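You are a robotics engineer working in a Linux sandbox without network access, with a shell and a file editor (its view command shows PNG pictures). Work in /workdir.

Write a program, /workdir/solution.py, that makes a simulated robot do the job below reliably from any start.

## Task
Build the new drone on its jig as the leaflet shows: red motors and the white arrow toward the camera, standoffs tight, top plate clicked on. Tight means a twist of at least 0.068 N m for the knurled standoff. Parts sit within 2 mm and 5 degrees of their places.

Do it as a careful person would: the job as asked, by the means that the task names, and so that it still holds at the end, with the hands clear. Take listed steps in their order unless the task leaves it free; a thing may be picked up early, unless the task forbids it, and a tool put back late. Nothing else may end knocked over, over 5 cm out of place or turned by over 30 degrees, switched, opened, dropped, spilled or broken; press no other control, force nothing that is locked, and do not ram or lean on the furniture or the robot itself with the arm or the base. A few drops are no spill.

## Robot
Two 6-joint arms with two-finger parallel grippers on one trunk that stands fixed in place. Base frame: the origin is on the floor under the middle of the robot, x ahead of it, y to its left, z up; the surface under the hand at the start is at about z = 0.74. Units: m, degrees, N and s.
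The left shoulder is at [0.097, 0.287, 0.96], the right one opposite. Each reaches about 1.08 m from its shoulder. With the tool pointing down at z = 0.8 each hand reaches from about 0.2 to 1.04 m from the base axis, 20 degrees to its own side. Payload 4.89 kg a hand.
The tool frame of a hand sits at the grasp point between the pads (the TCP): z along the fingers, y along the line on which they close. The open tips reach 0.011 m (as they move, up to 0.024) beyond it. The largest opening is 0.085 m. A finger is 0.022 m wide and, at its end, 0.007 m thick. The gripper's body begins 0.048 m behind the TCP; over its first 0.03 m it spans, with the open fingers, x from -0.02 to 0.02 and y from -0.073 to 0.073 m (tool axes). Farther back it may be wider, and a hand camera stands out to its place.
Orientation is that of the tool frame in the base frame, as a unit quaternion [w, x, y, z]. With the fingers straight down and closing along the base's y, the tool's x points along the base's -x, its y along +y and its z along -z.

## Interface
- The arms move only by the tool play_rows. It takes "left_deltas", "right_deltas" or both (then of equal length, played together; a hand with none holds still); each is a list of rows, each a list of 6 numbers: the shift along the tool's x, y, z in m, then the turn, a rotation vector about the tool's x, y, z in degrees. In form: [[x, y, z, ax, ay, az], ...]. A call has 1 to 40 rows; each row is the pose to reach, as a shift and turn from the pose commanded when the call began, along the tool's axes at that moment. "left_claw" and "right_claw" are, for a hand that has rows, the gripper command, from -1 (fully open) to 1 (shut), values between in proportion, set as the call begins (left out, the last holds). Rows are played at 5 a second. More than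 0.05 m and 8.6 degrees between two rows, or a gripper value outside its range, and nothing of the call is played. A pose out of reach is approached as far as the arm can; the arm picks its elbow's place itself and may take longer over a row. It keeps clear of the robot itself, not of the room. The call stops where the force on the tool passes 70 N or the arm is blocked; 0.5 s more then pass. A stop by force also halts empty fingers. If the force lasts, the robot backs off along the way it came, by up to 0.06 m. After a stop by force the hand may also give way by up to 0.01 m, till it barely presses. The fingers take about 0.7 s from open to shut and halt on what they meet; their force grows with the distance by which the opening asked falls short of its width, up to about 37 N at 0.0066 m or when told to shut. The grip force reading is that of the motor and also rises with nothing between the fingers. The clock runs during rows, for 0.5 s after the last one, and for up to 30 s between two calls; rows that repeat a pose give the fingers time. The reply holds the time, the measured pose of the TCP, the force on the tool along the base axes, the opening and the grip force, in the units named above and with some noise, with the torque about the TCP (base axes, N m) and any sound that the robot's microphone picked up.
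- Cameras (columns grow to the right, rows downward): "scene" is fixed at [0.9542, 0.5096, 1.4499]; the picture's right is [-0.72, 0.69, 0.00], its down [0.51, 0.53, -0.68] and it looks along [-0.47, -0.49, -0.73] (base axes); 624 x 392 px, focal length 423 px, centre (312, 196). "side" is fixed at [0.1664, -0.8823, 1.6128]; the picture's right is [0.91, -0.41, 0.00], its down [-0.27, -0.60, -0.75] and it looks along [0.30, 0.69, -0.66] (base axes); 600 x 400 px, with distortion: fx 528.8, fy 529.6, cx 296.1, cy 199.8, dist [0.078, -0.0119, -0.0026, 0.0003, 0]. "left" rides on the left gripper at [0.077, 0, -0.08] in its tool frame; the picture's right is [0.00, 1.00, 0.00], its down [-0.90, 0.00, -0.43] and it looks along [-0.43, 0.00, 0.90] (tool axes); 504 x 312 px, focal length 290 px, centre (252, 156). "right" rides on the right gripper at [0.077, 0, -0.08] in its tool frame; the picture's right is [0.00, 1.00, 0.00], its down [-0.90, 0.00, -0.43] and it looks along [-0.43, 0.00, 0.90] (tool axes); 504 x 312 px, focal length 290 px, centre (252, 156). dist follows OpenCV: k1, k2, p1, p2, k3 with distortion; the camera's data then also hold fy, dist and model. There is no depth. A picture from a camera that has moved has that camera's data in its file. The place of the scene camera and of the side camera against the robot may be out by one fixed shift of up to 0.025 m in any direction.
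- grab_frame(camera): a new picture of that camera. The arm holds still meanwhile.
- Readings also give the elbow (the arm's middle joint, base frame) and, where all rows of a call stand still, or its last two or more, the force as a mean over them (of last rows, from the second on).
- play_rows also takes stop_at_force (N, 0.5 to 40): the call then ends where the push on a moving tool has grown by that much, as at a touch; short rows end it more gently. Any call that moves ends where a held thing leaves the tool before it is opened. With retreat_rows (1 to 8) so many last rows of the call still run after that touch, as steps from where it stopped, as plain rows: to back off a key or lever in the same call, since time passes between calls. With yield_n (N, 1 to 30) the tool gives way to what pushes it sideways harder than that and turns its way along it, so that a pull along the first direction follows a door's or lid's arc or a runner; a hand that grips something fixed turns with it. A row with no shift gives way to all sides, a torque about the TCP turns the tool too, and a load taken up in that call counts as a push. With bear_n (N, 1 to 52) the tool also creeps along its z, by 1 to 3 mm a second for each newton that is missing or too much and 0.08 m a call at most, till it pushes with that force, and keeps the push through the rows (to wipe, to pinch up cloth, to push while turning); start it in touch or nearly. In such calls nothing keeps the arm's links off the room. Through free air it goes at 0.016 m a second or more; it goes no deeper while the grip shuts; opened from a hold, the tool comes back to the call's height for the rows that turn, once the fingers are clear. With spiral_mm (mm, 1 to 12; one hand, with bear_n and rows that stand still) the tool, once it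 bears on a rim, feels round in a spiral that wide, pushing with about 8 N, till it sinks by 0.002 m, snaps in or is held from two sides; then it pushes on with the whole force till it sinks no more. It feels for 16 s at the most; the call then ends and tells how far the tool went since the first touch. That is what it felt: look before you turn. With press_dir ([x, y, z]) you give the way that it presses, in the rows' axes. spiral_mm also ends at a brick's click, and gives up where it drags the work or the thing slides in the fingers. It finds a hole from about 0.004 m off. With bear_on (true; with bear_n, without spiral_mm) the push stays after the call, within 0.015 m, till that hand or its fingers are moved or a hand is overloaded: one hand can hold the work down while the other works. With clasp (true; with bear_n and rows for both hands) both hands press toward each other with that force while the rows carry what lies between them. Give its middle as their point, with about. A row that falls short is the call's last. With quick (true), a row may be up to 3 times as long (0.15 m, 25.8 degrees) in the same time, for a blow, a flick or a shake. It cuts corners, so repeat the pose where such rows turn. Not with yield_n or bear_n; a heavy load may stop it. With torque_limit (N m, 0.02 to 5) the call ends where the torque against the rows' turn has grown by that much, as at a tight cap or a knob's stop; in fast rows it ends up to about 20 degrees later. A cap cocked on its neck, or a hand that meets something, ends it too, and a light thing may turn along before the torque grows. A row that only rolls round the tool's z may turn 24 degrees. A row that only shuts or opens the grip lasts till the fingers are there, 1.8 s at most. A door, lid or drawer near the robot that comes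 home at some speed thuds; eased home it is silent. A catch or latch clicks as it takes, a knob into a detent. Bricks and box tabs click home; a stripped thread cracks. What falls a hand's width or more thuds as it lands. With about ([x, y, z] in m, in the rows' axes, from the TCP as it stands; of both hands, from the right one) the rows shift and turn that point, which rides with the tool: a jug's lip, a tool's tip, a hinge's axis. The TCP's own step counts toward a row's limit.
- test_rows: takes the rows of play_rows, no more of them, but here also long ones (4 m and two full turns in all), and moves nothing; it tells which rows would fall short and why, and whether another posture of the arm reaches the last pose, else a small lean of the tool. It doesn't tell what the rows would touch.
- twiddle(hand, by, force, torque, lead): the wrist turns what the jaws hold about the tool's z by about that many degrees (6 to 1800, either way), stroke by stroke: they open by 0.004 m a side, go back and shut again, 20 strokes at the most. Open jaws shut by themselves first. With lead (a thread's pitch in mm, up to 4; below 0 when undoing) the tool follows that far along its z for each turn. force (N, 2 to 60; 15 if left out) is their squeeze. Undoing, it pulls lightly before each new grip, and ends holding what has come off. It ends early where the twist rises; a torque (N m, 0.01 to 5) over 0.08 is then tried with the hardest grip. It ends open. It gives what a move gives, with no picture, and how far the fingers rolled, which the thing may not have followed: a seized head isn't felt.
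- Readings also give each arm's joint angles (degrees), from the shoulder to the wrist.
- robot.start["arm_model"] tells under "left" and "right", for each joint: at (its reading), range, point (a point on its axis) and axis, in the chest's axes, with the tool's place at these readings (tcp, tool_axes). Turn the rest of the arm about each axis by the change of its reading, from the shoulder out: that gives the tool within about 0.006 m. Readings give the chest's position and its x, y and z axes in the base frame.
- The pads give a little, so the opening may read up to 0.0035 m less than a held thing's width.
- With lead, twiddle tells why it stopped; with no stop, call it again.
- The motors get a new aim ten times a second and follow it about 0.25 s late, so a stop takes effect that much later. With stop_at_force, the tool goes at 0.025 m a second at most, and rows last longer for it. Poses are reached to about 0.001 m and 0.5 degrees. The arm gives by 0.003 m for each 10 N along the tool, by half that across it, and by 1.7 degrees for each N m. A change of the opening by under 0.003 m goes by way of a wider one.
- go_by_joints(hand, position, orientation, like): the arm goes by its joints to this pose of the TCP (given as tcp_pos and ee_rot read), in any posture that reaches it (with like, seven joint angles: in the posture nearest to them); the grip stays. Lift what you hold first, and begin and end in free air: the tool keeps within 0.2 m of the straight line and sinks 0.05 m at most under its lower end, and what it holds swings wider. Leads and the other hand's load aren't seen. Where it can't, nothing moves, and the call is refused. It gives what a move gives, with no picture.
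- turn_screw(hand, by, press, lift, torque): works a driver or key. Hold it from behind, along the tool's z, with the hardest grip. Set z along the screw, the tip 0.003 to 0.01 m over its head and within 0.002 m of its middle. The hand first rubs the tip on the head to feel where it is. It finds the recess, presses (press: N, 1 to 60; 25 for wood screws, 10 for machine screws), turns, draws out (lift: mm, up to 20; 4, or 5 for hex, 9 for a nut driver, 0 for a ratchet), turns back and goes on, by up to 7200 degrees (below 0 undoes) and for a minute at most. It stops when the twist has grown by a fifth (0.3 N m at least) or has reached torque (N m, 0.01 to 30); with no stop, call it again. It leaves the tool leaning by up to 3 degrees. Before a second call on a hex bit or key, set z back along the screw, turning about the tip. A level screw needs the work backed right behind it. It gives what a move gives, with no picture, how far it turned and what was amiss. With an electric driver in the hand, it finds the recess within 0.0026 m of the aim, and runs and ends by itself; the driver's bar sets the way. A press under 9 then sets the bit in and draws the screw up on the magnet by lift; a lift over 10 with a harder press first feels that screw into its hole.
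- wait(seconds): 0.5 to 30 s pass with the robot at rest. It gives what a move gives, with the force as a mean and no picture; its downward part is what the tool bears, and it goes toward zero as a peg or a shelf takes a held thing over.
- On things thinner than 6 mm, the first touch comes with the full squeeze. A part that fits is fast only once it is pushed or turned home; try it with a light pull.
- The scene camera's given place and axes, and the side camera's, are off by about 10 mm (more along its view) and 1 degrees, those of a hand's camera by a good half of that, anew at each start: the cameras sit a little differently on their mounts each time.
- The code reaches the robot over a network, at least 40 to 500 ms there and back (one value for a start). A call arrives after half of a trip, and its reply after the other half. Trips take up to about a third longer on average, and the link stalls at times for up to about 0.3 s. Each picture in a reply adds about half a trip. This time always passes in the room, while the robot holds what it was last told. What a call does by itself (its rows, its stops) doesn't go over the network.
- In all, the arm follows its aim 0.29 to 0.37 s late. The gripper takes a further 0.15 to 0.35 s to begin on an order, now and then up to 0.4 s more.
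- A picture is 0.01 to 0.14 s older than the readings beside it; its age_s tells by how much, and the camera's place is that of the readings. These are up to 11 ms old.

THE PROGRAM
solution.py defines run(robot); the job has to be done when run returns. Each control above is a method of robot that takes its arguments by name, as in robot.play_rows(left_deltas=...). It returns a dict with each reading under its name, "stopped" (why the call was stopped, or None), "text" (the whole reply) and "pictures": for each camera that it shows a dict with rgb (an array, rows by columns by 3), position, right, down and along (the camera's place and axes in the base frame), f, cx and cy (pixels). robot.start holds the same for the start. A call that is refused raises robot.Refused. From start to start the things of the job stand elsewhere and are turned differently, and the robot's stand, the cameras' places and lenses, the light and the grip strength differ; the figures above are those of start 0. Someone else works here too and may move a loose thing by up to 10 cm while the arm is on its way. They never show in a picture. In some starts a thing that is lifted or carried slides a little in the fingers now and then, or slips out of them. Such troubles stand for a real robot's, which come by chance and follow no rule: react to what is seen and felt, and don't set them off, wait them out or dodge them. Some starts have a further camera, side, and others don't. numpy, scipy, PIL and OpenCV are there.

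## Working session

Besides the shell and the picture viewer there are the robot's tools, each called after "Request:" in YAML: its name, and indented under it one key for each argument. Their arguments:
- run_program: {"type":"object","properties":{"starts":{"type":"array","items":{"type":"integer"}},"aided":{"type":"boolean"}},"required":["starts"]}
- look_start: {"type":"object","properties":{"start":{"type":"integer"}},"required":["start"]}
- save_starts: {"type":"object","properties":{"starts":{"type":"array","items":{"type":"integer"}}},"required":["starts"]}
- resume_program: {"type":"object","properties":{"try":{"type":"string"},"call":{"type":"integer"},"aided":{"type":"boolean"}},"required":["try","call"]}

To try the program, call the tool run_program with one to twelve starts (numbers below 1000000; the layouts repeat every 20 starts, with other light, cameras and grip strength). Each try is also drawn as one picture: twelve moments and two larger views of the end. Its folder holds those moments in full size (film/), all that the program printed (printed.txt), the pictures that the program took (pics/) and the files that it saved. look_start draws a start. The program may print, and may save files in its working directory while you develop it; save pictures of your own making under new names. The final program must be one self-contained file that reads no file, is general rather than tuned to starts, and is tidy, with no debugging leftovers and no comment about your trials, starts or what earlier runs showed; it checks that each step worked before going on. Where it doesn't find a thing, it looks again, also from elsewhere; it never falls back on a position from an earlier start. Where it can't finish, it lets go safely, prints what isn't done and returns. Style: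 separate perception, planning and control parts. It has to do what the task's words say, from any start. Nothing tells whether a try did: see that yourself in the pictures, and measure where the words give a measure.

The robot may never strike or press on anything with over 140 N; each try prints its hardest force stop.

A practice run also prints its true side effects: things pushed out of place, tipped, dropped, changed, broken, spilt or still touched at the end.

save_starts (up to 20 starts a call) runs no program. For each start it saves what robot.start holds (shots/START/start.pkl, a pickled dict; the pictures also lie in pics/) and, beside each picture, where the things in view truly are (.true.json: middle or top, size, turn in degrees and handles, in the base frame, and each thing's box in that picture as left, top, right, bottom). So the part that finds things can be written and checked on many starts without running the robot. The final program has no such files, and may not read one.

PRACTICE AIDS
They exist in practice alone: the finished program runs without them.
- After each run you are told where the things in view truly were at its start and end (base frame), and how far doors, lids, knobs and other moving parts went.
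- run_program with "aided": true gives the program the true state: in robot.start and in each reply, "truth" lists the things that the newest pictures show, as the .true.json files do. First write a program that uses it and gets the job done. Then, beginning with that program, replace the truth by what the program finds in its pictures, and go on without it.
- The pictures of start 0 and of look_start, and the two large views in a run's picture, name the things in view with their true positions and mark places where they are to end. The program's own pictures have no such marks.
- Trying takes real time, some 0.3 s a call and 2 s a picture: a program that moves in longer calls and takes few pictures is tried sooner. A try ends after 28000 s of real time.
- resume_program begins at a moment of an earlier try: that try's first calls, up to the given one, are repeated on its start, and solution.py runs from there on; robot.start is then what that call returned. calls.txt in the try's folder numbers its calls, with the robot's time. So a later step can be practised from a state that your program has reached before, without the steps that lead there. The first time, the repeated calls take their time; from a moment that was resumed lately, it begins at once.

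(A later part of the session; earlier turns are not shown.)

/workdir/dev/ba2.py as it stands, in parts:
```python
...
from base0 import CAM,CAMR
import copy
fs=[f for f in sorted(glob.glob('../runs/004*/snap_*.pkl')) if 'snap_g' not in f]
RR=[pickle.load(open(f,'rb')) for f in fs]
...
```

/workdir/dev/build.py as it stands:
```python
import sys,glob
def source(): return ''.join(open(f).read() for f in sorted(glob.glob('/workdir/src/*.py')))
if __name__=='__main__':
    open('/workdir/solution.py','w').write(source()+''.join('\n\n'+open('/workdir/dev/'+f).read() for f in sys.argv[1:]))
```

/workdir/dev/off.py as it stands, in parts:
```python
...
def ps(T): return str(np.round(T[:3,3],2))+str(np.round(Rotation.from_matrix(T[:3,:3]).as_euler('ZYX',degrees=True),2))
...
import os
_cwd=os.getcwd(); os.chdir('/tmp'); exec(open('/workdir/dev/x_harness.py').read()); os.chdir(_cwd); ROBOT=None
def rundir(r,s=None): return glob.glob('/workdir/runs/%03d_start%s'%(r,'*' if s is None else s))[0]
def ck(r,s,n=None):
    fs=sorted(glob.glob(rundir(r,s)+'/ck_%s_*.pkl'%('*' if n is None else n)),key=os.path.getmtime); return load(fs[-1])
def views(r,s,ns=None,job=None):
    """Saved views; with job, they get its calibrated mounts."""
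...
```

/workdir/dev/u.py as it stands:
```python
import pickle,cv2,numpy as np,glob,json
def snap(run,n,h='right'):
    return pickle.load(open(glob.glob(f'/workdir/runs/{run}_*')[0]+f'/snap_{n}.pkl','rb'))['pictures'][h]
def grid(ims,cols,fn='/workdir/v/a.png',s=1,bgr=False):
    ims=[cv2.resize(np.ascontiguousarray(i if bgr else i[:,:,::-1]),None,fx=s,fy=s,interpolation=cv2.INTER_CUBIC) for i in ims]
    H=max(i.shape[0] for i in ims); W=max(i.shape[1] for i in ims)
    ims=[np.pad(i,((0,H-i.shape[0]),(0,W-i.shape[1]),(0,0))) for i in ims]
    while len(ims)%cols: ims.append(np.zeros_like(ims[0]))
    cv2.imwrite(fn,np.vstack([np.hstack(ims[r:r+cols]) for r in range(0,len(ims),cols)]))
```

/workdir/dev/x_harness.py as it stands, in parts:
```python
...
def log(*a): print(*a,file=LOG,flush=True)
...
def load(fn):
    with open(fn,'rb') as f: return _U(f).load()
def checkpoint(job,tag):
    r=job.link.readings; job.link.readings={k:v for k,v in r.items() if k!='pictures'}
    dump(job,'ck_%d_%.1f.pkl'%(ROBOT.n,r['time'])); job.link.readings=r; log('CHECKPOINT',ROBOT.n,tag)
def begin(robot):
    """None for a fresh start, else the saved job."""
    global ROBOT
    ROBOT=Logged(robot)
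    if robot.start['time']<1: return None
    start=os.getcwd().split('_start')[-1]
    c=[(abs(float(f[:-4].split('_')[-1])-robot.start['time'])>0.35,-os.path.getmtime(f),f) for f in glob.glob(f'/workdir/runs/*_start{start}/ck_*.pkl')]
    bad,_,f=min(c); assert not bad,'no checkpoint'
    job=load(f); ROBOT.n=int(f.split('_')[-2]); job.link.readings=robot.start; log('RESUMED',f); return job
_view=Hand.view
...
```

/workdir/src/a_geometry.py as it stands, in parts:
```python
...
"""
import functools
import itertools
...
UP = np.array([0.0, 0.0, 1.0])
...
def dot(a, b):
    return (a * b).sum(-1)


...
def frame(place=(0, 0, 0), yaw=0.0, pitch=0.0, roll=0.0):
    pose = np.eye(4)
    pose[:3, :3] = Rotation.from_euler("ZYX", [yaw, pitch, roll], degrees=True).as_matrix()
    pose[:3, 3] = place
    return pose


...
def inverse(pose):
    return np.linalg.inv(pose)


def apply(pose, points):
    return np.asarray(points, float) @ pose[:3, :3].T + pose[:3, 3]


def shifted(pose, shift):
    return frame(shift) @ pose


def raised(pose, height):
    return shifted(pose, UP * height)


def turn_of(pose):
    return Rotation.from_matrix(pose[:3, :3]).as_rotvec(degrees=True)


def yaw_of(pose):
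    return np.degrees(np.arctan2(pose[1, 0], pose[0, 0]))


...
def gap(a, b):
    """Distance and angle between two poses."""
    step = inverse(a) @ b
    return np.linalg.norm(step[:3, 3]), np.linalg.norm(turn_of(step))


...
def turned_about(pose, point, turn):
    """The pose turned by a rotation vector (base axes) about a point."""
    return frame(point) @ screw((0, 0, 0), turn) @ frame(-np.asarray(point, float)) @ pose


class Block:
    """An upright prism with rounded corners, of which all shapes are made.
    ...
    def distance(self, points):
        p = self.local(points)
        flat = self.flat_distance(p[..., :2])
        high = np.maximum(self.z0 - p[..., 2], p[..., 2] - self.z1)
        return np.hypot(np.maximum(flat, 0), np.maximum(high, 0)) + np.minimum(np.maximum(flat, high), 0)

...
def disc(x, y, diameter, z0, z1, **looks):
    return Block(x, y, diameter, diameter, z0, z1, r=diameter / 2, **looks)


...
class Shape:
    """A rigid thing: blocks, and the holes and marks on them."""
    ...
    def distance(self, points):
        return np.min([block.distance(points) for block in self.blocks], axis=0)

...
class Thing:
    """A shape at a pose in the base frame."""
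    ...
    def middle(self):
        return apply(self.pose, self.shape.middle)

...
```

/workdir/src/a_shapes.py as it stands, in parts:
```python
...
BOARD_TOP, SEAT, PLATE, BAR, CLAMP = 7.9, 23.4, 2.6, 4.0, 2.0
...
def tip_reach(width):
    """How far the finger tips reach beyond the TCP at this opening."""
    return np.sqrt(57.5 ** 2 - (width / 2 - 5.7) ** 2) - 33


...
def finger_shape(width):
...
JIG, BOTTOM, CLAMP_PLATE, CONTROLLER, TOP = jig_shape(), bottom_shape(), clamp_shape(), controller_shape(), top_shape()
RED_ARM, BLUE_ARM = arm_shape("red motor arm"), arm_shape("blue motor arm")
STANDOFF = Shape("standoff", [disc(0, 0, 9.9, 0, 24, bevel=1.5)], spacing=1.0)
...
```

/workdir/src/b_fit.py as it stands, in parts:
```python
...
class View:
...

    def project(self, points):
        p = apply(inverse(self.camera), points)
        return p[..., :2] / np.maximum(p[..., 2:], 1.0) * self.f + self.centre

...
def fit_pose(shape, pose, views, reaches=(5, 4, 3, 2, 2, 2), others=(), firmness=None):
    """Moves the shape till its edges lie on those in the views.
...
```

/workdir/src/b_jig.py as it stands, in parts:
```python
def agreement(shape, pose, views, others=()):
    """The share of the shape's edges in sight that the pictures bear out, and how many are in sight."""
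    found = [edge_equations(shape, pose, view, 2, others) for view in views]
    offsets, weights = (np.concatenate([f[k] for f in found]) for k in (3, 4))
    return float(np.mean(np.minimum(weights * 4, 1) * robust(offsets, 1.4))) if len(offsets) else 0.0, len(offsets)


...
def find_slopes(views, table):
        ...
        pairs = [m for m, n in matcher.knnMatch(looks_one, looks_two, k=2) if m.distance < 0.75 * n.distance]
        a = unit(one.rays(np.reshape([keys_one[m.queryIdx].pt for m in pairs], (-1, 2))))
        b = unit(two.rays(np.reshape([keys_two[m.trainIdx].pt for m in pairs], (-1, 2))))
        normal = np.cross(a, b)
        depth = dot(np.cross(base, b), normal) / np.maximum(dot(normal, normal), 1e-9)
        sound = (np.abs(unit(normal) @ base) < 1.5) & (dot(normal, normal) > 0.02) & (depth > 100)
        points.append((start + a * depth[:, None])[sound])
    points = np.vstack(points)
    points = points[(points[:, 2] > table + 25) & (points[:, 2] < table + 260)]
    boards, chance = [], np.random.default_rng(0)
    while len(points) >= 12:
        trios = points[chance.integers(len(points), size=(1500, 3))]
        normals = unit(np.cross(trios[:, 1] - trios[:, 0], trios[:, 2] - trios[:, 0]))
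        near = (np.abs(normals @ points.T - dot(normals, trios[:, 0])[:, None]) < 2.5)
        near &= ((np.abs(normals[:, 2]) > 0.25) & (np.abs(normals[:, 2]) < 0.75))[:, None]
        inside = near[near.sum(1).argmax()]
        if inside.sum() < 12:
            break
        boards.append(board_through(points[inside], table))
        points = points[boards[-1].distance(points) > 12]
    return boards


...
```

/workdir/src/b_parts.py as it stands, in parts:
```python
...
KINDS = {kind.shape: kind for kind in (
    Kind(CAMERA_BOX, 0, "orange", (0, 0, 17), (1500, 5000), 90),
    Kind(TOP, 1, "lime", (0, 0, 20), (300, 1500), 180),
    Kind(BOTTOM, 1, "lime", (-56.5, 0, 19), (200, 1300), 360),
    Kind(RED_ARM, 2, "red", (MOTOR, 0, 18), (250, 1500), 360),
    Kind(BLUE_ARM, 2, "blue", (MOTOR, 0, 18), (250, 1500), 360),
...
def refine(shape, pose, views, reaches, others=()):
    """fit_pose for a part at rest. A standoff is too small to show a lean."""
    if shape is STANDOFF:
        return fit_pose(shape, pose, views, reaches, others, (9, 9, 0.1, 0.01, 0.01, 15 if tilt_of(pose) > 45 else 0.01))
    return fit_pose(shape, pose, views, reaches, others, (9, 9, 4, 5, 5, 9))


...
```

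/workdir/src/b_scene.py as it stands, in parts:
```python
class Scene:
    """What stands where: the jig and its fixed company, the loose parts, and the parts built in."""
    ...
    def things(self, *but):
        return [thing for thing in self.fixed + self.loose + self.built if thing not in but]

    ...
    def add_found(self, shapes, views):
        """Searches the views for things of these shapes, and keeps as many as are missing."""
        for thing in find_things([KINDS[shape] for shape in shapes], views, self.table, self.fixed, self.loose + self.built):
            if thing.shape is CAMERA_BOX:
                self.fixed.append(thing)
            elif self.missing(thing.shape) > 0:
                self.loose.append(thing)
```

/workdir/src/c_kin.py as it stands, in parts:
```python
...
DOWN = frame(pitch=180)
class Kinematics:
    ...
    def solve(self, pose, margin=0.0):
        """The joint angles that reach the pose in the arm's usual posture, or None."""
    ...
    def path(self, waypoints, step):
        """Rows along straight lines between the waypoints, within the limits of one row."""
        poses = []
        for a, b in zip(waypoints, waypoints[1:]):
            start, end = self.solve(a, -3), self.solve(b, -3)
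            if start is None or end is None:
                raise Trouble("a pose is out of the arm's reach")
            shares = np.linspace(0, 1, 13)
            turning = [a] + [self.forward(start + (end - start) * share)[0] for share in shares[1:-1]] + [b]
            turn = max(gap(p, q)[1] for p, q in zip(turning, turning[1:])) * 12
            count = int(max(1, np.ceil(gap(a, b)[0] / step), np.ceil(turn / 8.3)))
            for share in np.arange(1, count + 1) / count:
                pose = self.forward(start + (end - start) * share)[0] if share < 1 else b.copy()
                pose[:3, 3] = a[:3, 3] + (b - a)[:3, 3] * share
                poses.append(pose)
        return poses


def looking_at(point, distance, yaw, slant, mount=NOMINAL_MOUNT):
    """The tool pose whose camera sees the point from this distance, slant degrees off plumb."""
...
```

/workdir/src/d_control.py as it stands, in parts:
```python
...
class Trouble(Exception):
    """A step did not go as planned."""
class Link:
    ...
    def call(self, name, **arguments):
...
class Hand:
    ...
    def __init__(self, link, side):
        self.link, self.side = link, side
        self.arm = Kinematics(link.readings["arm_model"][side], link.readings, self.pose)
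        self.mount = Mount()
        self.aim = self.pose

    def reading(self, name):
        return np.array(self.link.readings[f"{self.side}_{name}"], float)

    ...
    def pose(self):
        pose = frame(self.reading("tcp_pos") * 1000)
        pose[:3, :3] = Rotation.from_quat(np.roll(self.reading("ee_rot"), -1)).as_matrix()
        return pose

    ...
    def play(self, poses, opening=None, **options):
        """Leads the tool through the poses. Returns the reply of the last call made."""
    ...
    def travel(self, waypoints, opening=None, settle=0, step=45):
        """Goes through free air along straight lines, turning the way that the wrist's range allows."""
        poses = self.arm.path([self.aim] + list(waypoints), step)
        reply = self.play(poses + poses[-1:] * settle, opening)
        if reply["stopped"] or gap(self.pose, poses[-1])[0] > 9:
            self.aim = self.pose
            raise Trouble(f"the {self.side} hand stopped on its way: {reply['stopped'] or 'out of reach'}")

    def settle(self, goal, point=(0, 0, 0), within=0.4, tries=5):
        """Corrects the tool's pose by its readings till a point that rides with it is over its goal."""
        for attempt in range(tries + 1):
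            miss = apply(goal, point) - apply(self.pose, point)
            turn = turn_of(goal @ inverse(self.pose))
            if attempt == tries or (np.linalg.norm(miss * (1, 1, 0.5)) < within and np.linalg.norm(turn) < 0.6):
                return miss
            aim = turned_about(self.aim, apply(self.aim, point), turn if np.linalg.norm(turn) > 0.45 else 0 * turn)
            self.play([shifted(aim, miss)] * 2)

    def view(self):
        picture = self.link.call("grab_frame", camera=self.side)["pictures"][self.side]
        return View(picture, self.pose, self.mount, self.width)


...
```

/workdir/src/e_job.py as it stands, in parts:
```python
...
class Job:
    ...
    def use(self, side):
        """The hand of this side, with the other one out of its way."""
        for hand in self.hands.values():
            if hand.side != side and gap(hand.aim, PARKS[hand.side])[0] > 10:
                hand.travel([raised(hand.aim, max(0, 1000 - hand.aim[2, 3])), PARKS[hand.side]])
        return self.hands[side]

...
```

View /workdir/v/a.png

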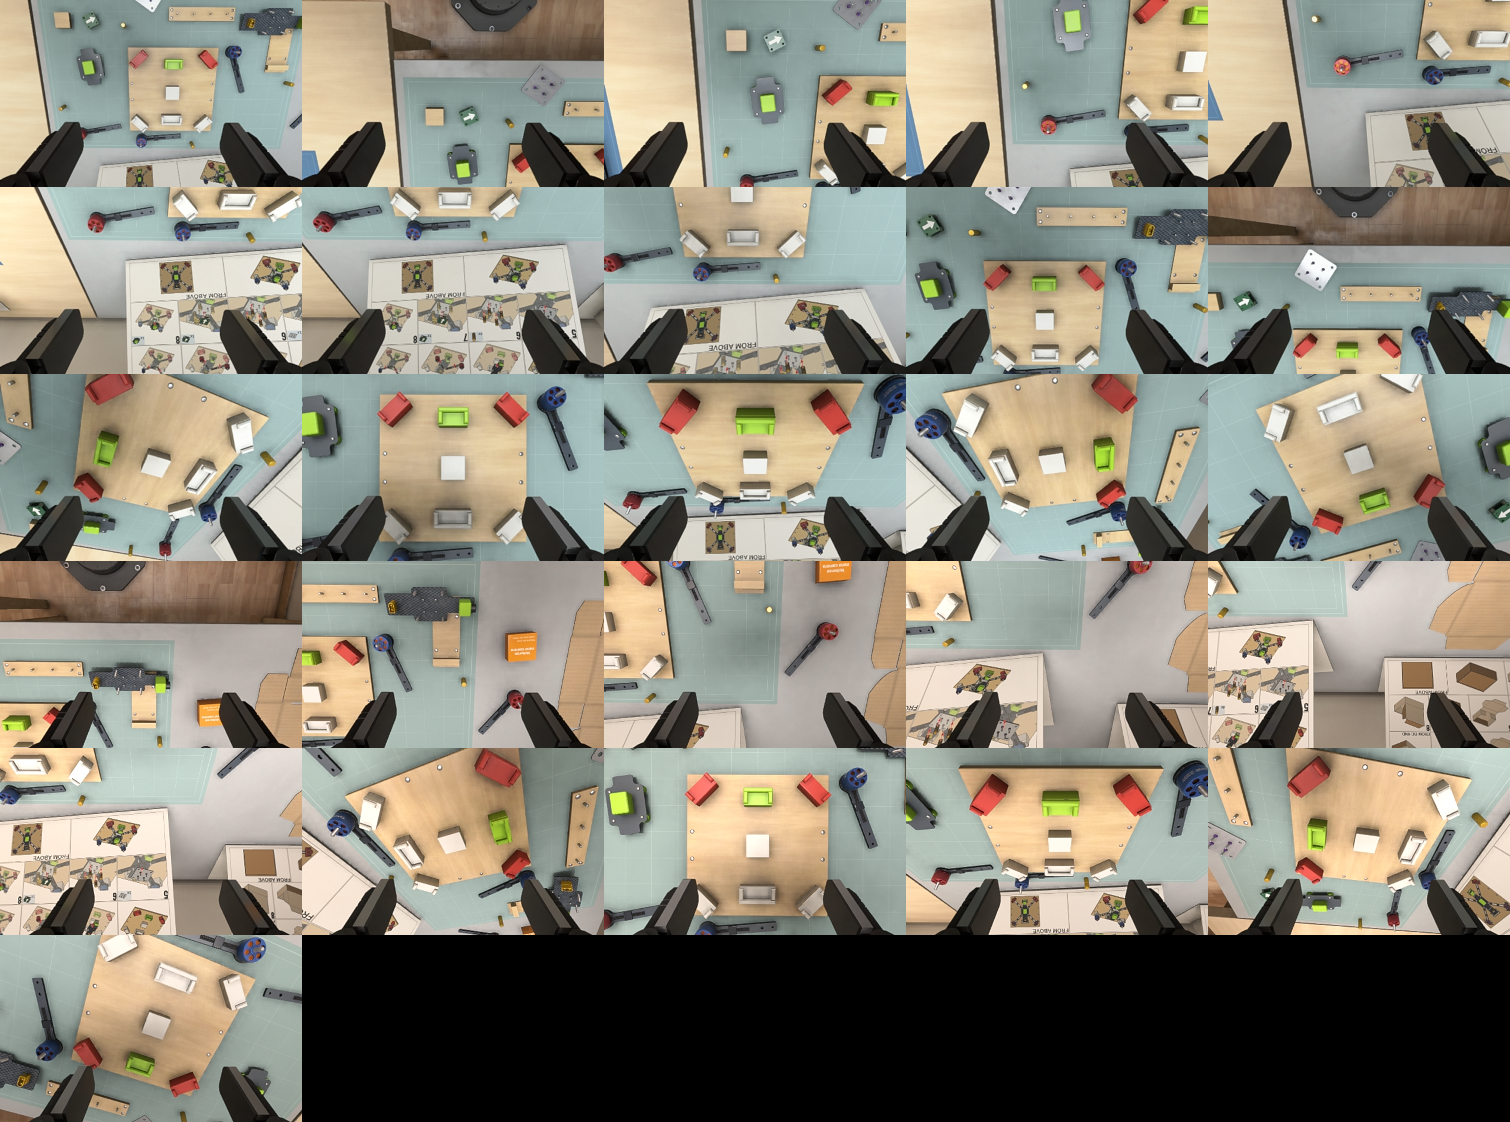

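```bash
cd /workdir; python3 - <<'E'
p='src/b_jig.py'; s=open(p).read()
s=s.replace("points = points[(points[:, 2] > table + 25) & (points[:, 2] < table + 260)]","points = np.unique(points[(points[:, 2] > table + 45) & (points[:, 2] < table + 260)].round(), axis=0)")
s=s.replace("""        near = (np.abs(normals @ points.T - dot(normals, trios[:, 0])[:, None]) < 2.5)
        near &= ((np.abs(normals[:, 2]) > 0.25) & (np.abs(normals[:, 2]) < 0.75))[:, None]
""","""        near = np.abs(normals @ points.T - dot(normals, trios[:, 0])[:, None]) < 2
        near &= (np.abs(np.abs(normals[:, 2]) - 0.5) < 0.12)[:, None]
""")
s=s.replace("while len(points) >= 12:","while len(points) >= 25:").replace("if inside.sum() < 12:\n            break","print(len(points),inside.sum())\n        if inside.sum() < 25:\n            break")
open(p,'w').write(s)
E
cd dev; cat > t7.py <<'E'
from off import *
for s in (0,4,14):
    job=ck(10,s); V=views(10,s,job=job)[1:]; t0=time.time()
    sc=Scene(job.scene.jig,V); sc.add_found(KINDS,V)
    for t in sc.fixed:
        if t.shape.name=='leaflet': print(s,ps(t.pose),t.shape.blocks[0].half)
    print([(t.shape.name[:3],round(t.score,2)) for t in sc.loose],time.time()-t0)
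E
python3 t7.py
```

```text
846 695
47 10
0 [820.69  92.84 739.81][-93.57   0.    59.87] [245.89592776 150.        ]
[('red', 0.83), ('cla', 0.81), ('fli', 0.8), ('blu', 0.78), ('blu', 0.78), ('red', 0.77), ('top', 0.74), ('bot', 0.73), ('sta', 0.9), ('sta', 0.82), ('sta', 0.79), ('sta', 0.74)] 25.95561647415161
939 798
43 8
4 [778.78  36.95 740.22][-83.61   0.    59.81] [243.49204347 150.        ]
[('blu', 0.85), ('fli', 0.83), ('blu', 0.83), ('red', 0.81), ('cla', 0.8), ('bot', 0.77), ('top', 0.76), ('red', 0.74), ('sta', 0.87), ('sta', 0.84), ('sta', np.float64(0.56)), ('sta', np.float64(0.52))] 21.482407331466675
271 220
14 [852.64  11.61 739.78][-99.92   0.    60.01] [243.6400374 150.       ]
[('red', 0.86), ('blu', 0.85), ('cla', 0.84), ('red', 0.81), ('fli', 0.81), ('blu', 0.81), ('top', 0.76), ('bot', 0.71), ('sta', 0.92), ('sta', 0.9), ('sta', 0.75), ('sta', 0.72)] 18.90766930580139
```

```bash
cd /workdir; sed -i '/print(len(points),inside.sum())/d' src/b_jig.py; sed -n '/def find_slopes/,/return boards/p' src/b_jig.py | tail -12
cat >> src/a_shapes.py <<'E'

# The gripper's body with its camera, and the wrist, in the tool's frame.
WRIST = Shape("wrist", [Block(0, 0, 40, 146, -78, -48, edges=""), disc(0, 0, 90, -200, -78, edges=""), disc(0, 0, 124, -330, -200, edges=""),
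                        Block(-30, 0, 64, 60, -150, -58, edges=""), Block(72, 0, 80, 90, -115, -62, edges="")], skin_spacing=14)
E
cat > src/c_plan.py <<'E'


class Grip:
    """A way to hold a shape: where the finger tips are on it, the tool's yaw, and the width there."""

    def __init__(self, tips, yaw, width, cost=0.0):
        self.pose = frame(tips, yaw) @ DOWN @ frame((0, 0, -tip_reach(width)))
        self.width, self.cost = width, cost


ARM_GRIPS = [Grip((r, 0, 0.6), yaw, 13, cost + yaw / 60) for r, cost in ((54, 0), (64, 0.3), (76, 0.6), (85, 1)) for yaw in (0, 180)]
GRIPS = {BOTTOM: [Grip((-56.5, 0, 9.5), 180, 21.8), Grip((-56.5, 0, 9.5), 0, 21.8, 3)],
         RED_ARM: ARM_GRIPS, BLUE_ARM: ARM_GRIPS,
         CLAMP_PLATE: [Grip((0, 0, 0.2), yaw, 56) for yaw in range(0, 360, 90)],
         STANDOFF: [Grip((0, 0, 13.5), yaw, 9.9) for yaw in range(0, 360, 20)],
         CONTROLLER: [Grip((0, 0, 2.5), yaw, 28) for yaw in range(0, 360, 90)],
         TOP: [Grip((0, 0, 11), yaw, 22.9) for yaw in (0, 180)] + [Grip((0, 0, 11), yaw, 29.7, 0.5) for yaw in (90, 270)]}


def distance_between(one, two):
    """The least distance between two things; only roughly where it is more than 25."""
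    far = np.linalg.norm(one.middle - two.middle) - one.shape.radius - two.shape.radius
    least = max(far, 25)
    for a, b in ((one, two), (two, one)) if far < 25 else ():
        points = apply(inverse(b.pose) @ a.pose, a.shape.skin)
        points = points[b.shape.bounds.distance(points) < least]
        if len(points):
            least = min(least, b.shape.distance(points).min())
    return least


def hand_things(tool, opening):
    return [Thing(finger_shape(round(opening)), tool), Thing(WRIST, tool)]


def clearance(moving, things):
    return min(distance_between(a, b) for a in moving for b in things)


def lowest(things):
    return min(apply(thing.pose, thing.shape.skin)[:, 2].min() for thing in things)


def room(tool, opening, things):
    """How near the hand comes to the things on its way down to this pose. The wrist needs more than the fingers."""
    return min(min(clearance([fingers], things), clearance([wrist], things) - 8)
               for back in (0, 20, 45) for fingers, wrist in [hand_things(tool @ frame((0, 0, -back)), opening)])


def plan_route(arm, start, goal, opening, load, things, table, hub):
    """Waypoints from start to goal, as low as the things allow; load is a thing in the tool's frame, or None."""
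    def at(pose, z):
        return raised(pose, max(0.0, z - pose[2, 3]))

    def spare(pose):
        moving = hand_things(pose, opening) + ([Thing(load.shape, pose @ load.pose)] if load else [])
        return min(clearance(moving, things), lowest(moving) - table)

    base = min(start[2, 3], goal[2, 3])
    for by_hub, z in itertools.product((False, True), base + np.array([0, 20, 40, 70, 110, 170])):
        turning = [at(shifted(pose, np.r_[hub[:2] - pose[:2, 3], 0]), z) for pose in (start, goal)] if by_hub else []
        waypoints = [at(start, z)] + turning + [at(goal, z)]
        if all(arm.solve(pose, 2) is not None for pose in waypoints):
            needed = min(12, spare(waypoints[0]) - 1, spare(waypoints[-1]) - 1)
            if needed > 6 and all(spare(pose) > needed for pose in arm.path(waypoints, 15)):
                return waypoints + [goal]
    raise Trouble("there is no free way for the hand")
E
python3 - <<'E'
p='/workdir/src/c_kin.py'; s=open(p).read()
s=s.replace('''        for a, b in zip(waypoints, waypoints[1:]):
            start, end''','''        for a, b in zip(waypoints, waypoints[1:]):
            if max(gap(a, b)) < 1e-3:
                continue
            start, end''').replace("        return poses\n\n\ndef looking_at","        return poses or list(waypoints[-1:])\n\n\ndef looking_at")
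open(p,'w').write(s)
p='/workdir/src/d_control.py'; s=open(p).read()
s=s.replace('''    def view(self):''','''    def feel(self, shift, force=3.0, step=1.0):
        """Moves slowly by a shift (base axes) till it meets something. Returns whether it did."""
        count = max(1, int(np.ceil(np.linalg.norm(shift) / step)))
        return bool(self.play([shifted(self.aim, np.multiply(shift, k / count)) for k in range(1, count + 1)], stop_at_force=force)["stopped"])

    def fingers(self, opening):
        self.play([self.aim] * 2, opening)

    def view(self):''')
s=s.replace("        self.aim = self.pose\n\n    def reading","        self.aim = self.pose\n        self.load = None\n\n    def reading")
open(p,'w').write(s)
p='/workdir/src/b_fit.py'; s=open(p).read()
s=s.replace('''    def project(self, points):''','''    def in_hand(self):
        """The same view in the tool's frame, for what the hand holds."""
        view = copy.copy(self)
        view.tool = np.eye(4)
        return view

    def project(self, points):''')
open(p,'w').write(s)
p='/workdir/src/a_geometry.py'; s=open(p).read()
s=s.replace("import functools","import copy\nimport functools")
open(p,'w').write(s)
E
cat >> src/e_job.py <<'E'

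    def go(self, hand, goal, *but, opening=None):
        """Takes the hand, with what it holds, to a pose by a free way."""
        width = hand.width if opening is None else max(opening, hand.width)
        route = plan_route(hand.arm, hand.aim, goal, width, hand.load, self.scene.things(*but), self.scene.table, apply(self.scene.jig, (-80, 0, 0)))
        hand.travel(route, opening, settle=1)
E
cat > dev/x_1.py <<'E'
def look(job,hand,thing,tool):
    """hover views"""
    hover=raised(tool,50); V=[]
    for off in ((-15,-50,0),(-15,50,0),(0,0,0)):
        job.go(hand,hover@frame(off),opening=85); V.append(hand.view())
    others=job.scene.things(thing)
    p=refine(thing.shape,thing.pose,V,(8,5,3,2,2,2),others)
    log('look',thing.shape.name,ps(thing.pose),'->',ps(p),[round(agreement(thing.shape,p,[v],others)[0],2) for v in V])
    thing.pose=p
def pick(job,hand,thing,grip,touch=False):
    look(job,hand,thing,thing.pose@grip.pose)
    tool=thing.pose@grip.pose
    log('room',room(tool,grip.width+12,job.scene.things(thing)))
    hand.travel([raised(tool,45)],opening=grip.width+12)
    hand.travel([tool@frame((0,0,-10))],step=10)
    log('settle',hand.settle(tool@frame((0,0,-10))))
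    if touch:
        t=hand.feel(tool[:3,2]*14,3); log('touch',t,'tips at',apply(hand.pose,(0,0,tip_reach(hand.width)))[2]-job.scene.table)
        hand.play([raised(hand.aim,2)])
    else: log('feel',hand.feel(tool[:3,2]*10,4,2))
    log('settle',hand.settle(tool,within=0.5))
    hand.fingers(0)
    held=inverse(hand.pose)@thing.pose; log('held',ps(held),'nominal',ps(inverse(grip.pose)))
    job.scene.loose.remove(thing); hand.load=Thing(thing.shape,held)
    hand.travel([raised(hand.aim,40)],step=10,settle=1)
    inhand(job,hand)
def inhand(job,hand):
    v=hand.view(); L=hand.load
    free=fit_pose(L.shape,L.pose,[v.in_hand()],(6,4,3,2,2,2),firmness=(3,3,3,3,3,3))
    p=fit_pose(L.shape,L.pose,[v.in_hand()],(6,4,3,2,2,2),firmness=(3,1,0.1,2,2,2))
    log('inhand',ps(p),'%.2f'%agreement(L.shape,p,[v.in_hand()])[0],'free',ps(free)); L.pose=p
    return v
def check(job,hand,thing,target):
    hand.load=None; job.scene.built.append(thing)
    look(job,hand,thing,frame(thing.middle+UP*10,yaw_of(hand.aim)+180)@DOWN)
    log('PLACED',thing.shape.name,ps(inverse(target)@thing.pose))
def put_bottom(job):
    sc=job.scene; thing=[t for t in sc.loose if t.shape is BOTTOM][0]; hand=job.use('left'); grip=GRIPS[BOTTOM][0]
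    pick(job,hand,thing,grip)
    target=sc.jig@frame((0,0,SEAT))
    job.go(hand,raised(target,25)@inverse(hand.load.pose)); inhand(job,hand)
    tool=target@inverse(hand.load.pose)
    hand.travel([raised(tool,9)],step=5); log('settle',hand.settle(raised(tool,9),hand.load.pose[:3,3]))
    log('feel',hand.feel(-UP*7,4)); log('settle',hand.settle(raised(tool,2),hand.load.pose[:3,3]))
    log('feel',hand.feel(-UP*5,3)); thing.pose=hand.pose@hand.load.pose; log('down',ps(inverse(target)@thing.pose))
    hand.fingers(grip.width+10); hand.travel([raised(hand.aim,40)],step=10)
    check(job,hand,thing,target)
def put_arm(job,shape,yaw,side):
    sc=job.scene; hand=job.use(side); grip=ARM_GRIPS[0]
    thing=sorted([t for t in sc.loose if t.shape is shape],key=lambda t:t.middle[1])[0 if side=='right' else -1]
    pick(job,hand,thing,grip,touch=True)
    plate=sc.built[0]; target=plate.pose@frame((0,0,PLATE),yaw)
    job.go(hand,raised(target,30)@inverse(hand.load.pose)); inhand(job,hand)
    tool=target@inverse(hand.load.pose); hole=apply(hand.load.pose,(30,0,0))
    hand.travel([raised(tool,18)],step=5); log('settle',hand.settle(raised(tool,18),hole)); inhand(job,hand)
    t=hand.feel(-UP*21,3); log('feel',t,ps(inverse(target)@hand.pose@hand.load.pose@frame((30,0,0))))
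    v=inhand(job,hand)
    if (inverse(target)@hand.pose@hand.load.pose)[2,3]>2:
        hand.play([hand.aim]*2,bear_n=8,spiral_mm=3); hand.aim=hand.pose
        log('spiral',ps(inverse(target)@hand.pose@hand.load.pose@frame((30,0,0)))); inhand(job,hand)
    thing.pose=hand.pose@hand.load.pose
    hand.fingers(grip.width+10); hand.travel([raised(hand.aim,40)],step=10)
    check(job,hand,thing,target)
def run(robot):
    job=begin(robot)
    V=[load(f) for f in sorted(glob.glob('/workdir/runs/010_start%s/v/*.pkl'%os.getcwd().split('_start')[-1]))][1:]
    for k,v in enumerate(V): v.mount=job.hands['right' if k<14 else 'left'].mount
    job.scene=Scene(job.scene.jig,V); job.scene.add_found(KINDS,V)
    for h in job.hands.values(): h.load=None
    try:
        put_bottom(job); job.link.call('wait',seconds=0.5); checkpoint(job,'bottom')
        for a in ((RED_ARM,135,'left'),(RED_ARM,-135,'right'),(BLUE_ARM,45,'left'),(BLUE_ARM,-45,'right')):
            put_arm(job,*a); job.link.call('wait',seconds=0.5); checkpoint(job,'arm')
    except Exception: log(traceback.format_exc())
E
python3 dev/build.py x_harness.py x_1.py; cd dev; cat > t7.py <<'E'
from off import *
job=ck(10,0); V=views(10,0,job=job)[1:]
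job.scene=sc=Scene(job.scene.jig,V); sc.add_found(KINDS,V)
h=job.hands['left']
for t in sc.loose:
    t0=time.time(); print(t.shape.name,[round(room(t.pose@g.pose,g.width+12,sc.things(t)),1) for g in GRIPS[t.shape]],round(time.time()-t0,2))
t=[t for t in sc.loose if t.shape is BOTTOM][0]
t0=time.time(); r=plan_route(h.arm,h.aim,raised(t.pose@GRIPS[BOTTOM][0].pose,50),85,None,sc.things(),sc.table,apply(sc.jig,(-80,0,0))); print([ps(p) for p in r],time.time()-t0)
E
python3 t7.py
```

```text
    boards, chance = [], np.random.default_rng(0)
    while len(points) >= 25:
        trios = points[chance.integers(len(points), size=(1500, 3))]
        normals = unit(np.cross(trios[:, 1] - trios[:, 0], trios[:, 2] - trios[:, 0]))
        near = np.abs(normals @ points.T - dot(normals, trios[:, 0])[:, None]) < 2
        near &= (np.abs(np.abs(normals[:, 2]) - 0.5) < 0.12)[:, None]
        inside = near[near.sum(1).argmax()]
        if inside.sum() < 25:
            break
        boards.append(board_through(points[inside], table))
        points = points[boards[-1].distance(points) > 12]
    return boards
red motor arm [17, 17, 17, 17, 17, 17, 17, 17] 0.12
clamp plate [np.float64(-2.1), np.float64(7.1), np.float64(-2.1), np.float64(7.1)] 0.11
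flight controller [17, np.float64(7.9), 17, np.float64(7.9)] 0.08
blue motor arm [np.float64(-1.7), 17, np.float64(0.2), 17, np.float64(2.4), 17, np.float64(4.0), 17] 0.11
blue motor arm [17, 17, 17, 17, 17, 17, 17, 17] 0.05
red motor arm [np.float64(14.3), np.float64(14.3), 17, 17, 17, 17, 17, 17] 0.15
top plate [17, 17, 17, 17] 0.03
bottom plate [17, 17] 0.02
standoff [np.float64(13.0), np.float64(9.3), np.float64(8.1), np.float64(8.0), np.float64(8.1), np.float64(8.1), np.float64(8.0), np.float64(8.1), np.float64(9.5), np.float64(13.0), np.float64(9.3), np.float64(8.1), np.float64(8.0), np.float64(8.1), np.float64(8.1), np.float64(8.0), np.float64(8.1), np.float64(9.5)] 0.2
standoff [np.float64(13.8), np.float64(13.8), np.float64(11.4), np.float64(10.3), np.float64(11.1), np.float64(11.1), np.float64(10.3), np.float64(11.4), np.float64(13.8), np.float64(13.8), np.float64(13.8), np.float64(11.4), np.float64(10.3), np.float64(11.1), np.float64(11.1), np.float64(10.3), np.float64(11.4), np.float64(13.8)] 0.25
standoff [17, 17, 17, 17, 17, 17, 17, 17, 17, 17, 17, 17, 17, 17, 17, 17, 17, 17] 0.29
standoff [17, 17, 17, 17, 17, 17, 17, 17, 17, 17, 17, 17, 17, 17, 17, 17, 17, 17] 0.3
['[663.37  -0.62 901.3 ][ 20.   -5.5 180. ]', '[418.38 231.45 823.46][ 74.23   0.86 179.32]', '[418.38 231.45 823.46][ 74.23   0.86 179.32]'] 0.12778234481811523
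```

Request:
resume_program:
  try: "010_start0"
  call: 56

```text
start 0: the program crashed; ended at 105 s after 0 calls; force stops 0; side effects: none; picture: runs/011_start0/film.png
truly, at the start (base frame, m): bottom plate middle [0.434, 0.285, 0.752], turned -16.0 degrees; red motor arm middle [0.624, -0.166, 0.76], turned 101.0 degrees; red motor arm middle [0.683, 0.153, 0.76], turned 46.0 degrees; blue motor arm middle [0.717, 0.3, 0.76], turned -50.0 degrees; blue motor arm middle [0.776, -0.182, 0.76], turned -106.0 degrees; clamp plate middle [0.493, -0.023, 0.752], turned -142.0 degrees; flight controller middle [0.477, -0.096, 0.745], turned 7.0 degrees; knurled standoff middle [0.528, -0.166, 0.752], turned 45.0 degrees; knurled standoff middle [0.436, 0.12, 0.752], turned 5.0 degrees; knurled standoff middle [0.55, 0.235, 0.755], turned 108.0 degrees; knurled standoff middle [0.643, 0.231, 0.752], turned -34.0 degrees; top plate middle [0.596, -0.296, 0.751], turned -24.0 degrees; camera box middle [0.556, 0.375, 0.75], turned -85.0 degrees; brown flat box right front ear middle [0.508, 0.493, 0.741], turned to -0.0 degrees (shut 90.0, open 0.0); brown flat box right side middle [0.605, 0.493, 0.741], turned to -0.0 degrees (shut 90.0, open 0.0); brown flat box front wall middle [0.509, 0.6, 0.741], turned to -0.0 degrees (shut 90.0, open 0.0)
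truly, at the end (base frame, m): bottom plate middle [0.434, 0.285, 0.752], turned -16.0 degrees; red motor arm middle [0.624, -0.166, 0.76], turned 101.0 degrees; red motor arm middle [0.683, 0.153, 0.76], turned 46.0 degrees; blue motor arm middle [0.717, 0.3, 0.76], turned -50.0 degrees; blue motor arm middle [0.776, -0.182, 0.76], turned -106.0 degrees; clamp plate middle [0.493, -0.023, 0.752], turned -142.0 degrees; flight controller middle [0.477, -0.096, 0.745], turned 7.0 degrees; knurled standoff middle [0.528, -0.166, 0.752], turned 45.0 degrees; knurled standoff middle [0.436, 0.12, 0.752], turned 5.0 degrees; knurled standoff middle [0.55, 0.235, 0.755], turned 108.0 degrees; knurled standoff middle [0.643, 0.231, 0.752], turned -34.0 degrees; top plate middle [0.596, -0.296, 0.751], turned -24.0 degrees; drone leaflet middle [0.922, 0.111, 0.873], turned -94.0 degrees; camera box middle [0.556, 0.375, 0.75], turned -85.0 degrees; timer cover middle [0.716, -0.6, 0.777], turned -90.0 degrees
truly, parts that move: brown flat box right front ear turns from 90 (shut) to 0 (open) degrees: -0 at the start, -0 to -0 on the way, -0 at the end; brown flat box right side turns from 90 (shut) to 0 (open) degrees: -0 at the start, -0 to -0 on the way, -0 at the end; brown flat box front wall turns from 90 (shut) to 0 (open) degrees: -0 at the start, -0 to -0 on the way, -0 at the end; brown flat box inner wall turns from 90 (shut) to 0 (open) degrees: -0 at the start, -0 to -0 on the way, -0 at the end; brown flat box wall top turns from 90 (shut) to 0 (open) degrees: -0 at the start, -0 to -0 on the way, -0 at the end; brown flat box right back ear turns from 90 (shut) to 0 (open) degrees: 0 at the start, 0 to 0 on the way, 0 at the end; brown flat box right lid wing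 turns from 90 (shut) to 0 (open) degrees: 0 at the start, 0 to 0 on the way, 0 at the end
Traceback (most recent call last):
  File "solution.py", line 1261, in run
    job=begin(robot)
  File "solution.py", line 1189, in begin
    bad,_,f=min(c); assert not bad,'no checkpoint'
                           ^^^^^^^
AssertionError: no checkpoint
```

```bash
cd /workdir; python3 - <<'E'
p='dev/x_harness.py'; s=open(p).read()
old=s[s.index("    c=[(abs("):s.index("    job=load(f); ROBOT.n")]
new='''    def miss(f):
        r=load(f).link.readings
        return max(np.abs(np.subtract(r[k],robot.start[k])).max() for k in('left_tcp_pos','right_tcp_pos'))
    fs=[f for f in glob.glob(f'/workdir/runs/*_start{start}/ck_*.pkl') if abs(float(f[:-4].split('_')[-1])/robot.start['time']-1)<0.15]
    c=sorted((miss(f)>0.0006,round(abs(float(f[:-4].split('_')[-1])-robot.start['time'])/5),-os.path.getmtime(f),f) for f in fs)
    f=c[0][-1]; log('match',miss(f),robot.start['time'])
'''
s=s.replace(old,new); open(p,'w').write(s)
E
python3 dev/build.py x_harness.py x_1.py
```

```text
(no output)
```

Request:
resume_program:
  try: "010_start0"
  call: 56

```text
start 0: the program ran to its end; ended at 162 s after 23 calls; force stops 0; side effects: none; picture: runs/012_start0/film.png
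truly, at the start (base frame, m): bottom plate middle [0.434, 0.285, 0.752], turned -16.0 degrees; red motor arm middle [0.624, -0.166, 0.76], turned 101.0 degrees; red motor arm middle [0.683, 0.153, 0.76], turned 46.0 degrees; blue motor arm middle [0.717, 0.3, 0.76], turned -50.0 degrees; blue motor arm middle [0.776, -0.182, 0.76], turned -106.0 degrees; clamp plate middle [0.493, -0.023, 0.752], turned -142.0 degrees; flight controller middle [0.477, -0.096, 0.745], turned 7.0 degrees; knurled standoff middle [0.528, -0.166, 0.752], turned 45.0 degrees; knurled standoff middle [0.436, 0.12, 0.752], turned 5.0 degrees; knurled standoff middle [0.55, 0.235, 0.755], turned 108.0 degrees; knurled standoff middle [0.643, 0.231, 0.752], turned -34.0 degrees; top plate middle [0.596, -0.296, 0.751], turned -24.0 degrees; camera box middle [0.556, 0.375, 0.75], turned -85.0 degrees; brown flat box right front ear middle [0.508, 0.493, 0.741], turned to -0.0 degrees (shut 90.0, open 0.0); brown flat box right side middle [0.605, 0.493, 0.741], turned to -0.0 degrees (shut 90.0, open 0.0); brown flat box front wall middle [0.509, 0.6, 0.741], turned to -0.0 degrees (shut 90.0, open 0.0)
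truly, at the end (base frame, m): bottom plate middle [0.432, 0.28, 0.752], turned -15.0 degrees; red motor arm middle [0.624, -0.166, 0.76], turned 101.0 degrees; red motor arm middle [0.683, 0.153, 0.76], turned 46.0 degrees; blue motor arm middle [0.717, 0.3, 0.76], turned -50.0 degrees; blue motor arm middle [0.776, -0.182, 0.76], turned -106.0 degrees; clamp plate middle [0.493, -0.023, 0.752], turned -142.0 degrees; flight controller middle [0.477, -0.096, 0.745], turned 7.0 degrees; knurled standoff middle [0.528, -0.166, 0.752], turned 45.0 degrees; knurled standoff middle [0.436, 0.12, 0.752], turned 5.0 degrees; knurled standoff middle [0.55, 0.235, 0.755], turned 108.0 degrees; knurled standoff middle [0.643, 0.231, 0.752], turned -34.0 degrees; top plate middle [0.596, -0.296, 0.751], turned -24.0 degrees; camera box middle [0.556, 0.375, 0.75], turned -85.0 degrees; brown flat box right front ear middle [0.508, 0.493, 0.741], turned to -0.0 degrees (shut 90.0, open 0.0); brown flat box right side middle [0.605, 0.493, 0.741], turned to -0.0 degrees (shut 90.0, open 0.0); brown flat box inner wall middle [0.453, 0.6, 0.741], turned to -0.0 degrees (shut 90.0, open 0.0)
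truly, parts that move: brown flat box right front ear turns from 90 (shut) to 0 (open) degrees: -0 at the start, -0 to -0 on the way, -0 at the end; brown flat box right side turns from 90 (shut) to 0 (open) degrees: -0 at the start, -0 to -0 on the way, -0 at the end; brown flat box front wall turns from 90 (shut) to 0 (open) degrees: -0 at the start, -0 to -0 on the way, -0 at the end; brown flat box inner wall turns from 90 (shut) to 0 (open) degrees: -0 at the start, -0 to -0 on the way, -0 at the end; brown flat box right back ear turns from 90 (shut) to 0 (open) degrees: 0 at the start, 0 to 0 on the way, 0 at the end
```

```bash
cd /workdir; cut -c1-260 runs/012_start0/log.txt; head -3 runs/012_start0/calls.txt
```

```text
match 0.00030000000000002247 104.8
RESUMED /workdir/runs/010_start0/ck_56_105.8.pkl
  #57 138s l rows10 {'claw': -1.0} [365.4 229.8 821.7] F [-0.4, 1.1, -0.7] w85.5 g0  
  #58 grab_frame left
  #59 139s l rows4 {'claw': -1.0} [462.4 202.6 825.9] F [0.7, 0.7, 0.3] w85.5 g0  
  #60 grab_frame left
  #61 141s l rows3 {'claw': -1.0} [418.1 230.9 823.4] F [0.0, 0.5, -0.3] w85.5 g0  
  #62 grab_frame left
look bottom plate [433.98 285.22 738.86][74.23  0.86 -0.68] -> [433.83 285.05 739.51][74.47 -0.05  0.63] [0.72, 0.7, 0.7]
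room 17
  #63 143s l rows1 {'claw': 0.2} [419.  229.8 818.6] F [1.4, -0.5, -0.1] w33.6 g0  
  #64 144s l rows4  [419.2 229.8 783.3] F [-0.4, 0.6, -0.1] w33.6 g0  
  #65 145s l rows2  [419.2 231.1 783.3] F [-0.3, 0.4, -0.3] w33.6 g0  
  #66 146s l rows2  [419.2 229.8 783.2] F [0.1, -0.7, 0.7] w33.6 g0  
  #67 148s l rows2  [419.2 231.2 783.4] F [-0.6, -0.5, -0.6] w33.6 g0  
  #68 149s l rows2  [419.1 229.8 783.2] F [0.1, -0.1, 0.3] w33.6 g0  
  #69 150s l rows2  [419.1 229.8 783.3] F [-0.3, 0.3, -0.1] w33.6 g0  
settle [ 0.05295029  0.64188009 -0.0788235 ]
  #70 152s l rows5 {'stop_at_force': 4} [418.4 230.5 773.6] F [0.0, -0.7, 0.0] w33.6 g0  
feel False
  #71 153s l rows2  [419.9 230.6 772.4] F [0.1, 0.7, 0.2] w33.6 g0  
  #72 154s l rows2  [418.6 230.3 773.5] F [-0.1, -0.6, -0.3] w33.6 g0  
  #73 155s l rows2  [419.4 231.3 772.5] F [0.8, 1.0, -0.1] w33.6 g0  
  #74 156s l rows2  [419.4 231.3 772.6] F [0.5, 0.4, -1.1] w33.6 g0  
  #75 157s l rows2  [418.5 230.6 773.8] F [0.4, -0.4, -0.1] w33.6 g0  
settle [ 0.55004268 -0.12021249 -0.57822214]
  #76 158s l rows2 {'claw': 1.0} [418.5 230.6 773.9] F [-0.9, 0.2, 1.0] w22.2 g37  
held [56.61  0.83 34.3 ][  0.25   0.14 179.98] nominal [56.5  -0.   33.76][ -0.   0. 180.]
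  #77 160s l rows5  [418.9 229.9 814. ] F [-0.1, -0.2, 0.9] w0.0 g19  
  #78 grab_frame left
inhand [57.72  2.4  34.29][  0.2    0.21 178.79] 0.23 free [57.02  1.88 35.34][ -0.6   -0.63 177.53]
  #79 162s l rows10  [418.4 229.8 814.3] F [-0.1, 1.2, 0.3] w0.0 g30 stopped in row 1 (left hand): the held thing left the tool; the commanded pose is now the measured one 
Traceback (most recent call last):
  File "solution.py", line 1271, in run
    put_bottom(job); job.link.call('wait',seconds=0.5); checkpoint(job,'bottom')
    ~~~~~~~~~~^^^^^
  File "solution.py", line 1241, in put_bottom
    job.go(hand,raised(target,25)@inverse(hand.load.pose)); inhand(job,hand)
    ~~~~~~^^^^^^^^^^^^^^^^^^^^^^^^^^^^^^^^^^^^^^^^^^^^^^^^
  File "solution.py", line 1140, in go
    hand.travel(route, opening, settle=1)
    ~~~~~~~~~~~^^^^^^^^^^^^^^^^^^^^^^^^^^
  File "solution.py", line 1057, in travel
    raise Trouble(f"the {self.side} hand stopped on its way: {reply['stopped'] or 'out of reach'}")
<run_path>.Trouble: the left hand stopped on its way: stopped in row 1 (left hand): the held thing left the tool; the commanded pose is now the measured one

1 1.7 s play_rows
2 3.4 s play_rows
3 3.6 s grab_frame
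```

```bash
cd /workdir/dev; ls ../runs/012_start0/film | head -20; python3 -c "
from off import *
V=views(12,0)
ims=[v.rgb for v in V[-2:]]
fs=sorted(glob.glob('/workdir/runs/012_start0/film/*'))
print(cv2.imread(fs[0]).shape)
ims+=[cv2.imread(f)[:,:,::-1] for f in fs[-4:]]
grid([cv2.resize(np.ascontiguousarray(i),(504,312)) for i in ims],3)
"
```

```text
00_104s.png
01_104s.png
02_138s.png
03_138s.png
04_138s.png
05_145s.png
06_145s.png
07_154s.png
08_154s.png
09_154s.png
10_162s.png
11_162s.png
(400, 640, 3)
```

View /workdir/v/a.png

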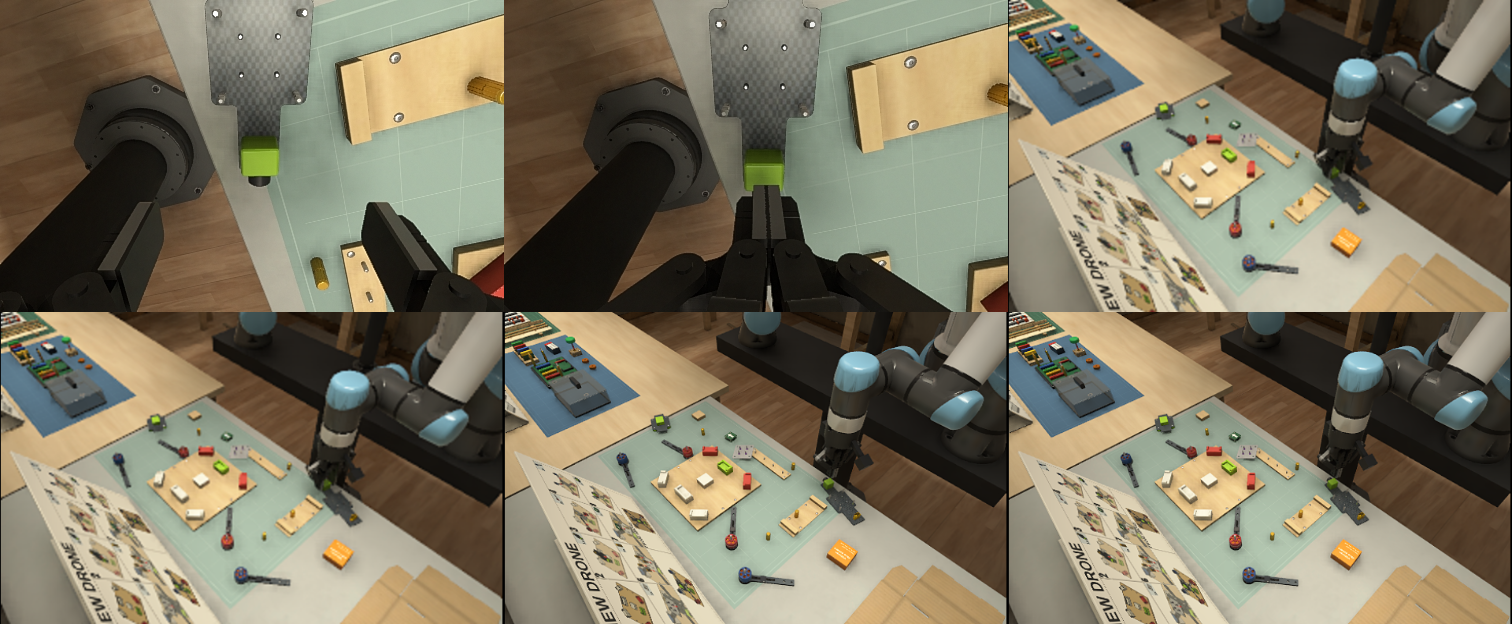

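```bash
cd /workdir; python3 - <<'E'
p='src/d_control.py'; s=open(p).read()
old=s[s.index("    def settle("):s.index("    def feel(")]
new='''    def settle(self, goal, point=(0, 0, 0), within=0.5, tries=5):
        """Corrects the tool's pose by its readings till a point that rides with it is at its goal. Returns the miss."""
        for attempt in range(tries + 1):
            miss = apply(goal, point) - apply(self.pose, point)
            turn = turn_of(goal @ inverse(self.pose))
            if attempt == tries or (np.linalg.norm(miss * (1, 1, 0.6)) < within + 0.08 * attempt and np.linalg.norm(turn) < 0.7):
                return miss
            aim = turned_about(self.aim, apply(self.aim, point), turn * (np.linalg.norm(turn) > 0.55))
            self.play([shifted(aim, miss * (1.0 if np.linalg.norm(miss) > 1.5 else 0.65))])

'''
s=s.replace(old,new); open(p,'w').write(s)
p='dev/x_1.py'; s=open(p).read()
s=s.replace('''    hand.travel([raised(hand.aim,40)],step=10,settle=1)
    inhand(job,hand)
''','''    for k in (4,4,8,8,16):
        hand.travel([raised(hand.aim,k)],step=10,settle=1); inhand(job,hand)
''')
open(p,'w').write(s)
E
python3 dev/build.py x_harness.py x_1.py
```

```text
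(no output)
```

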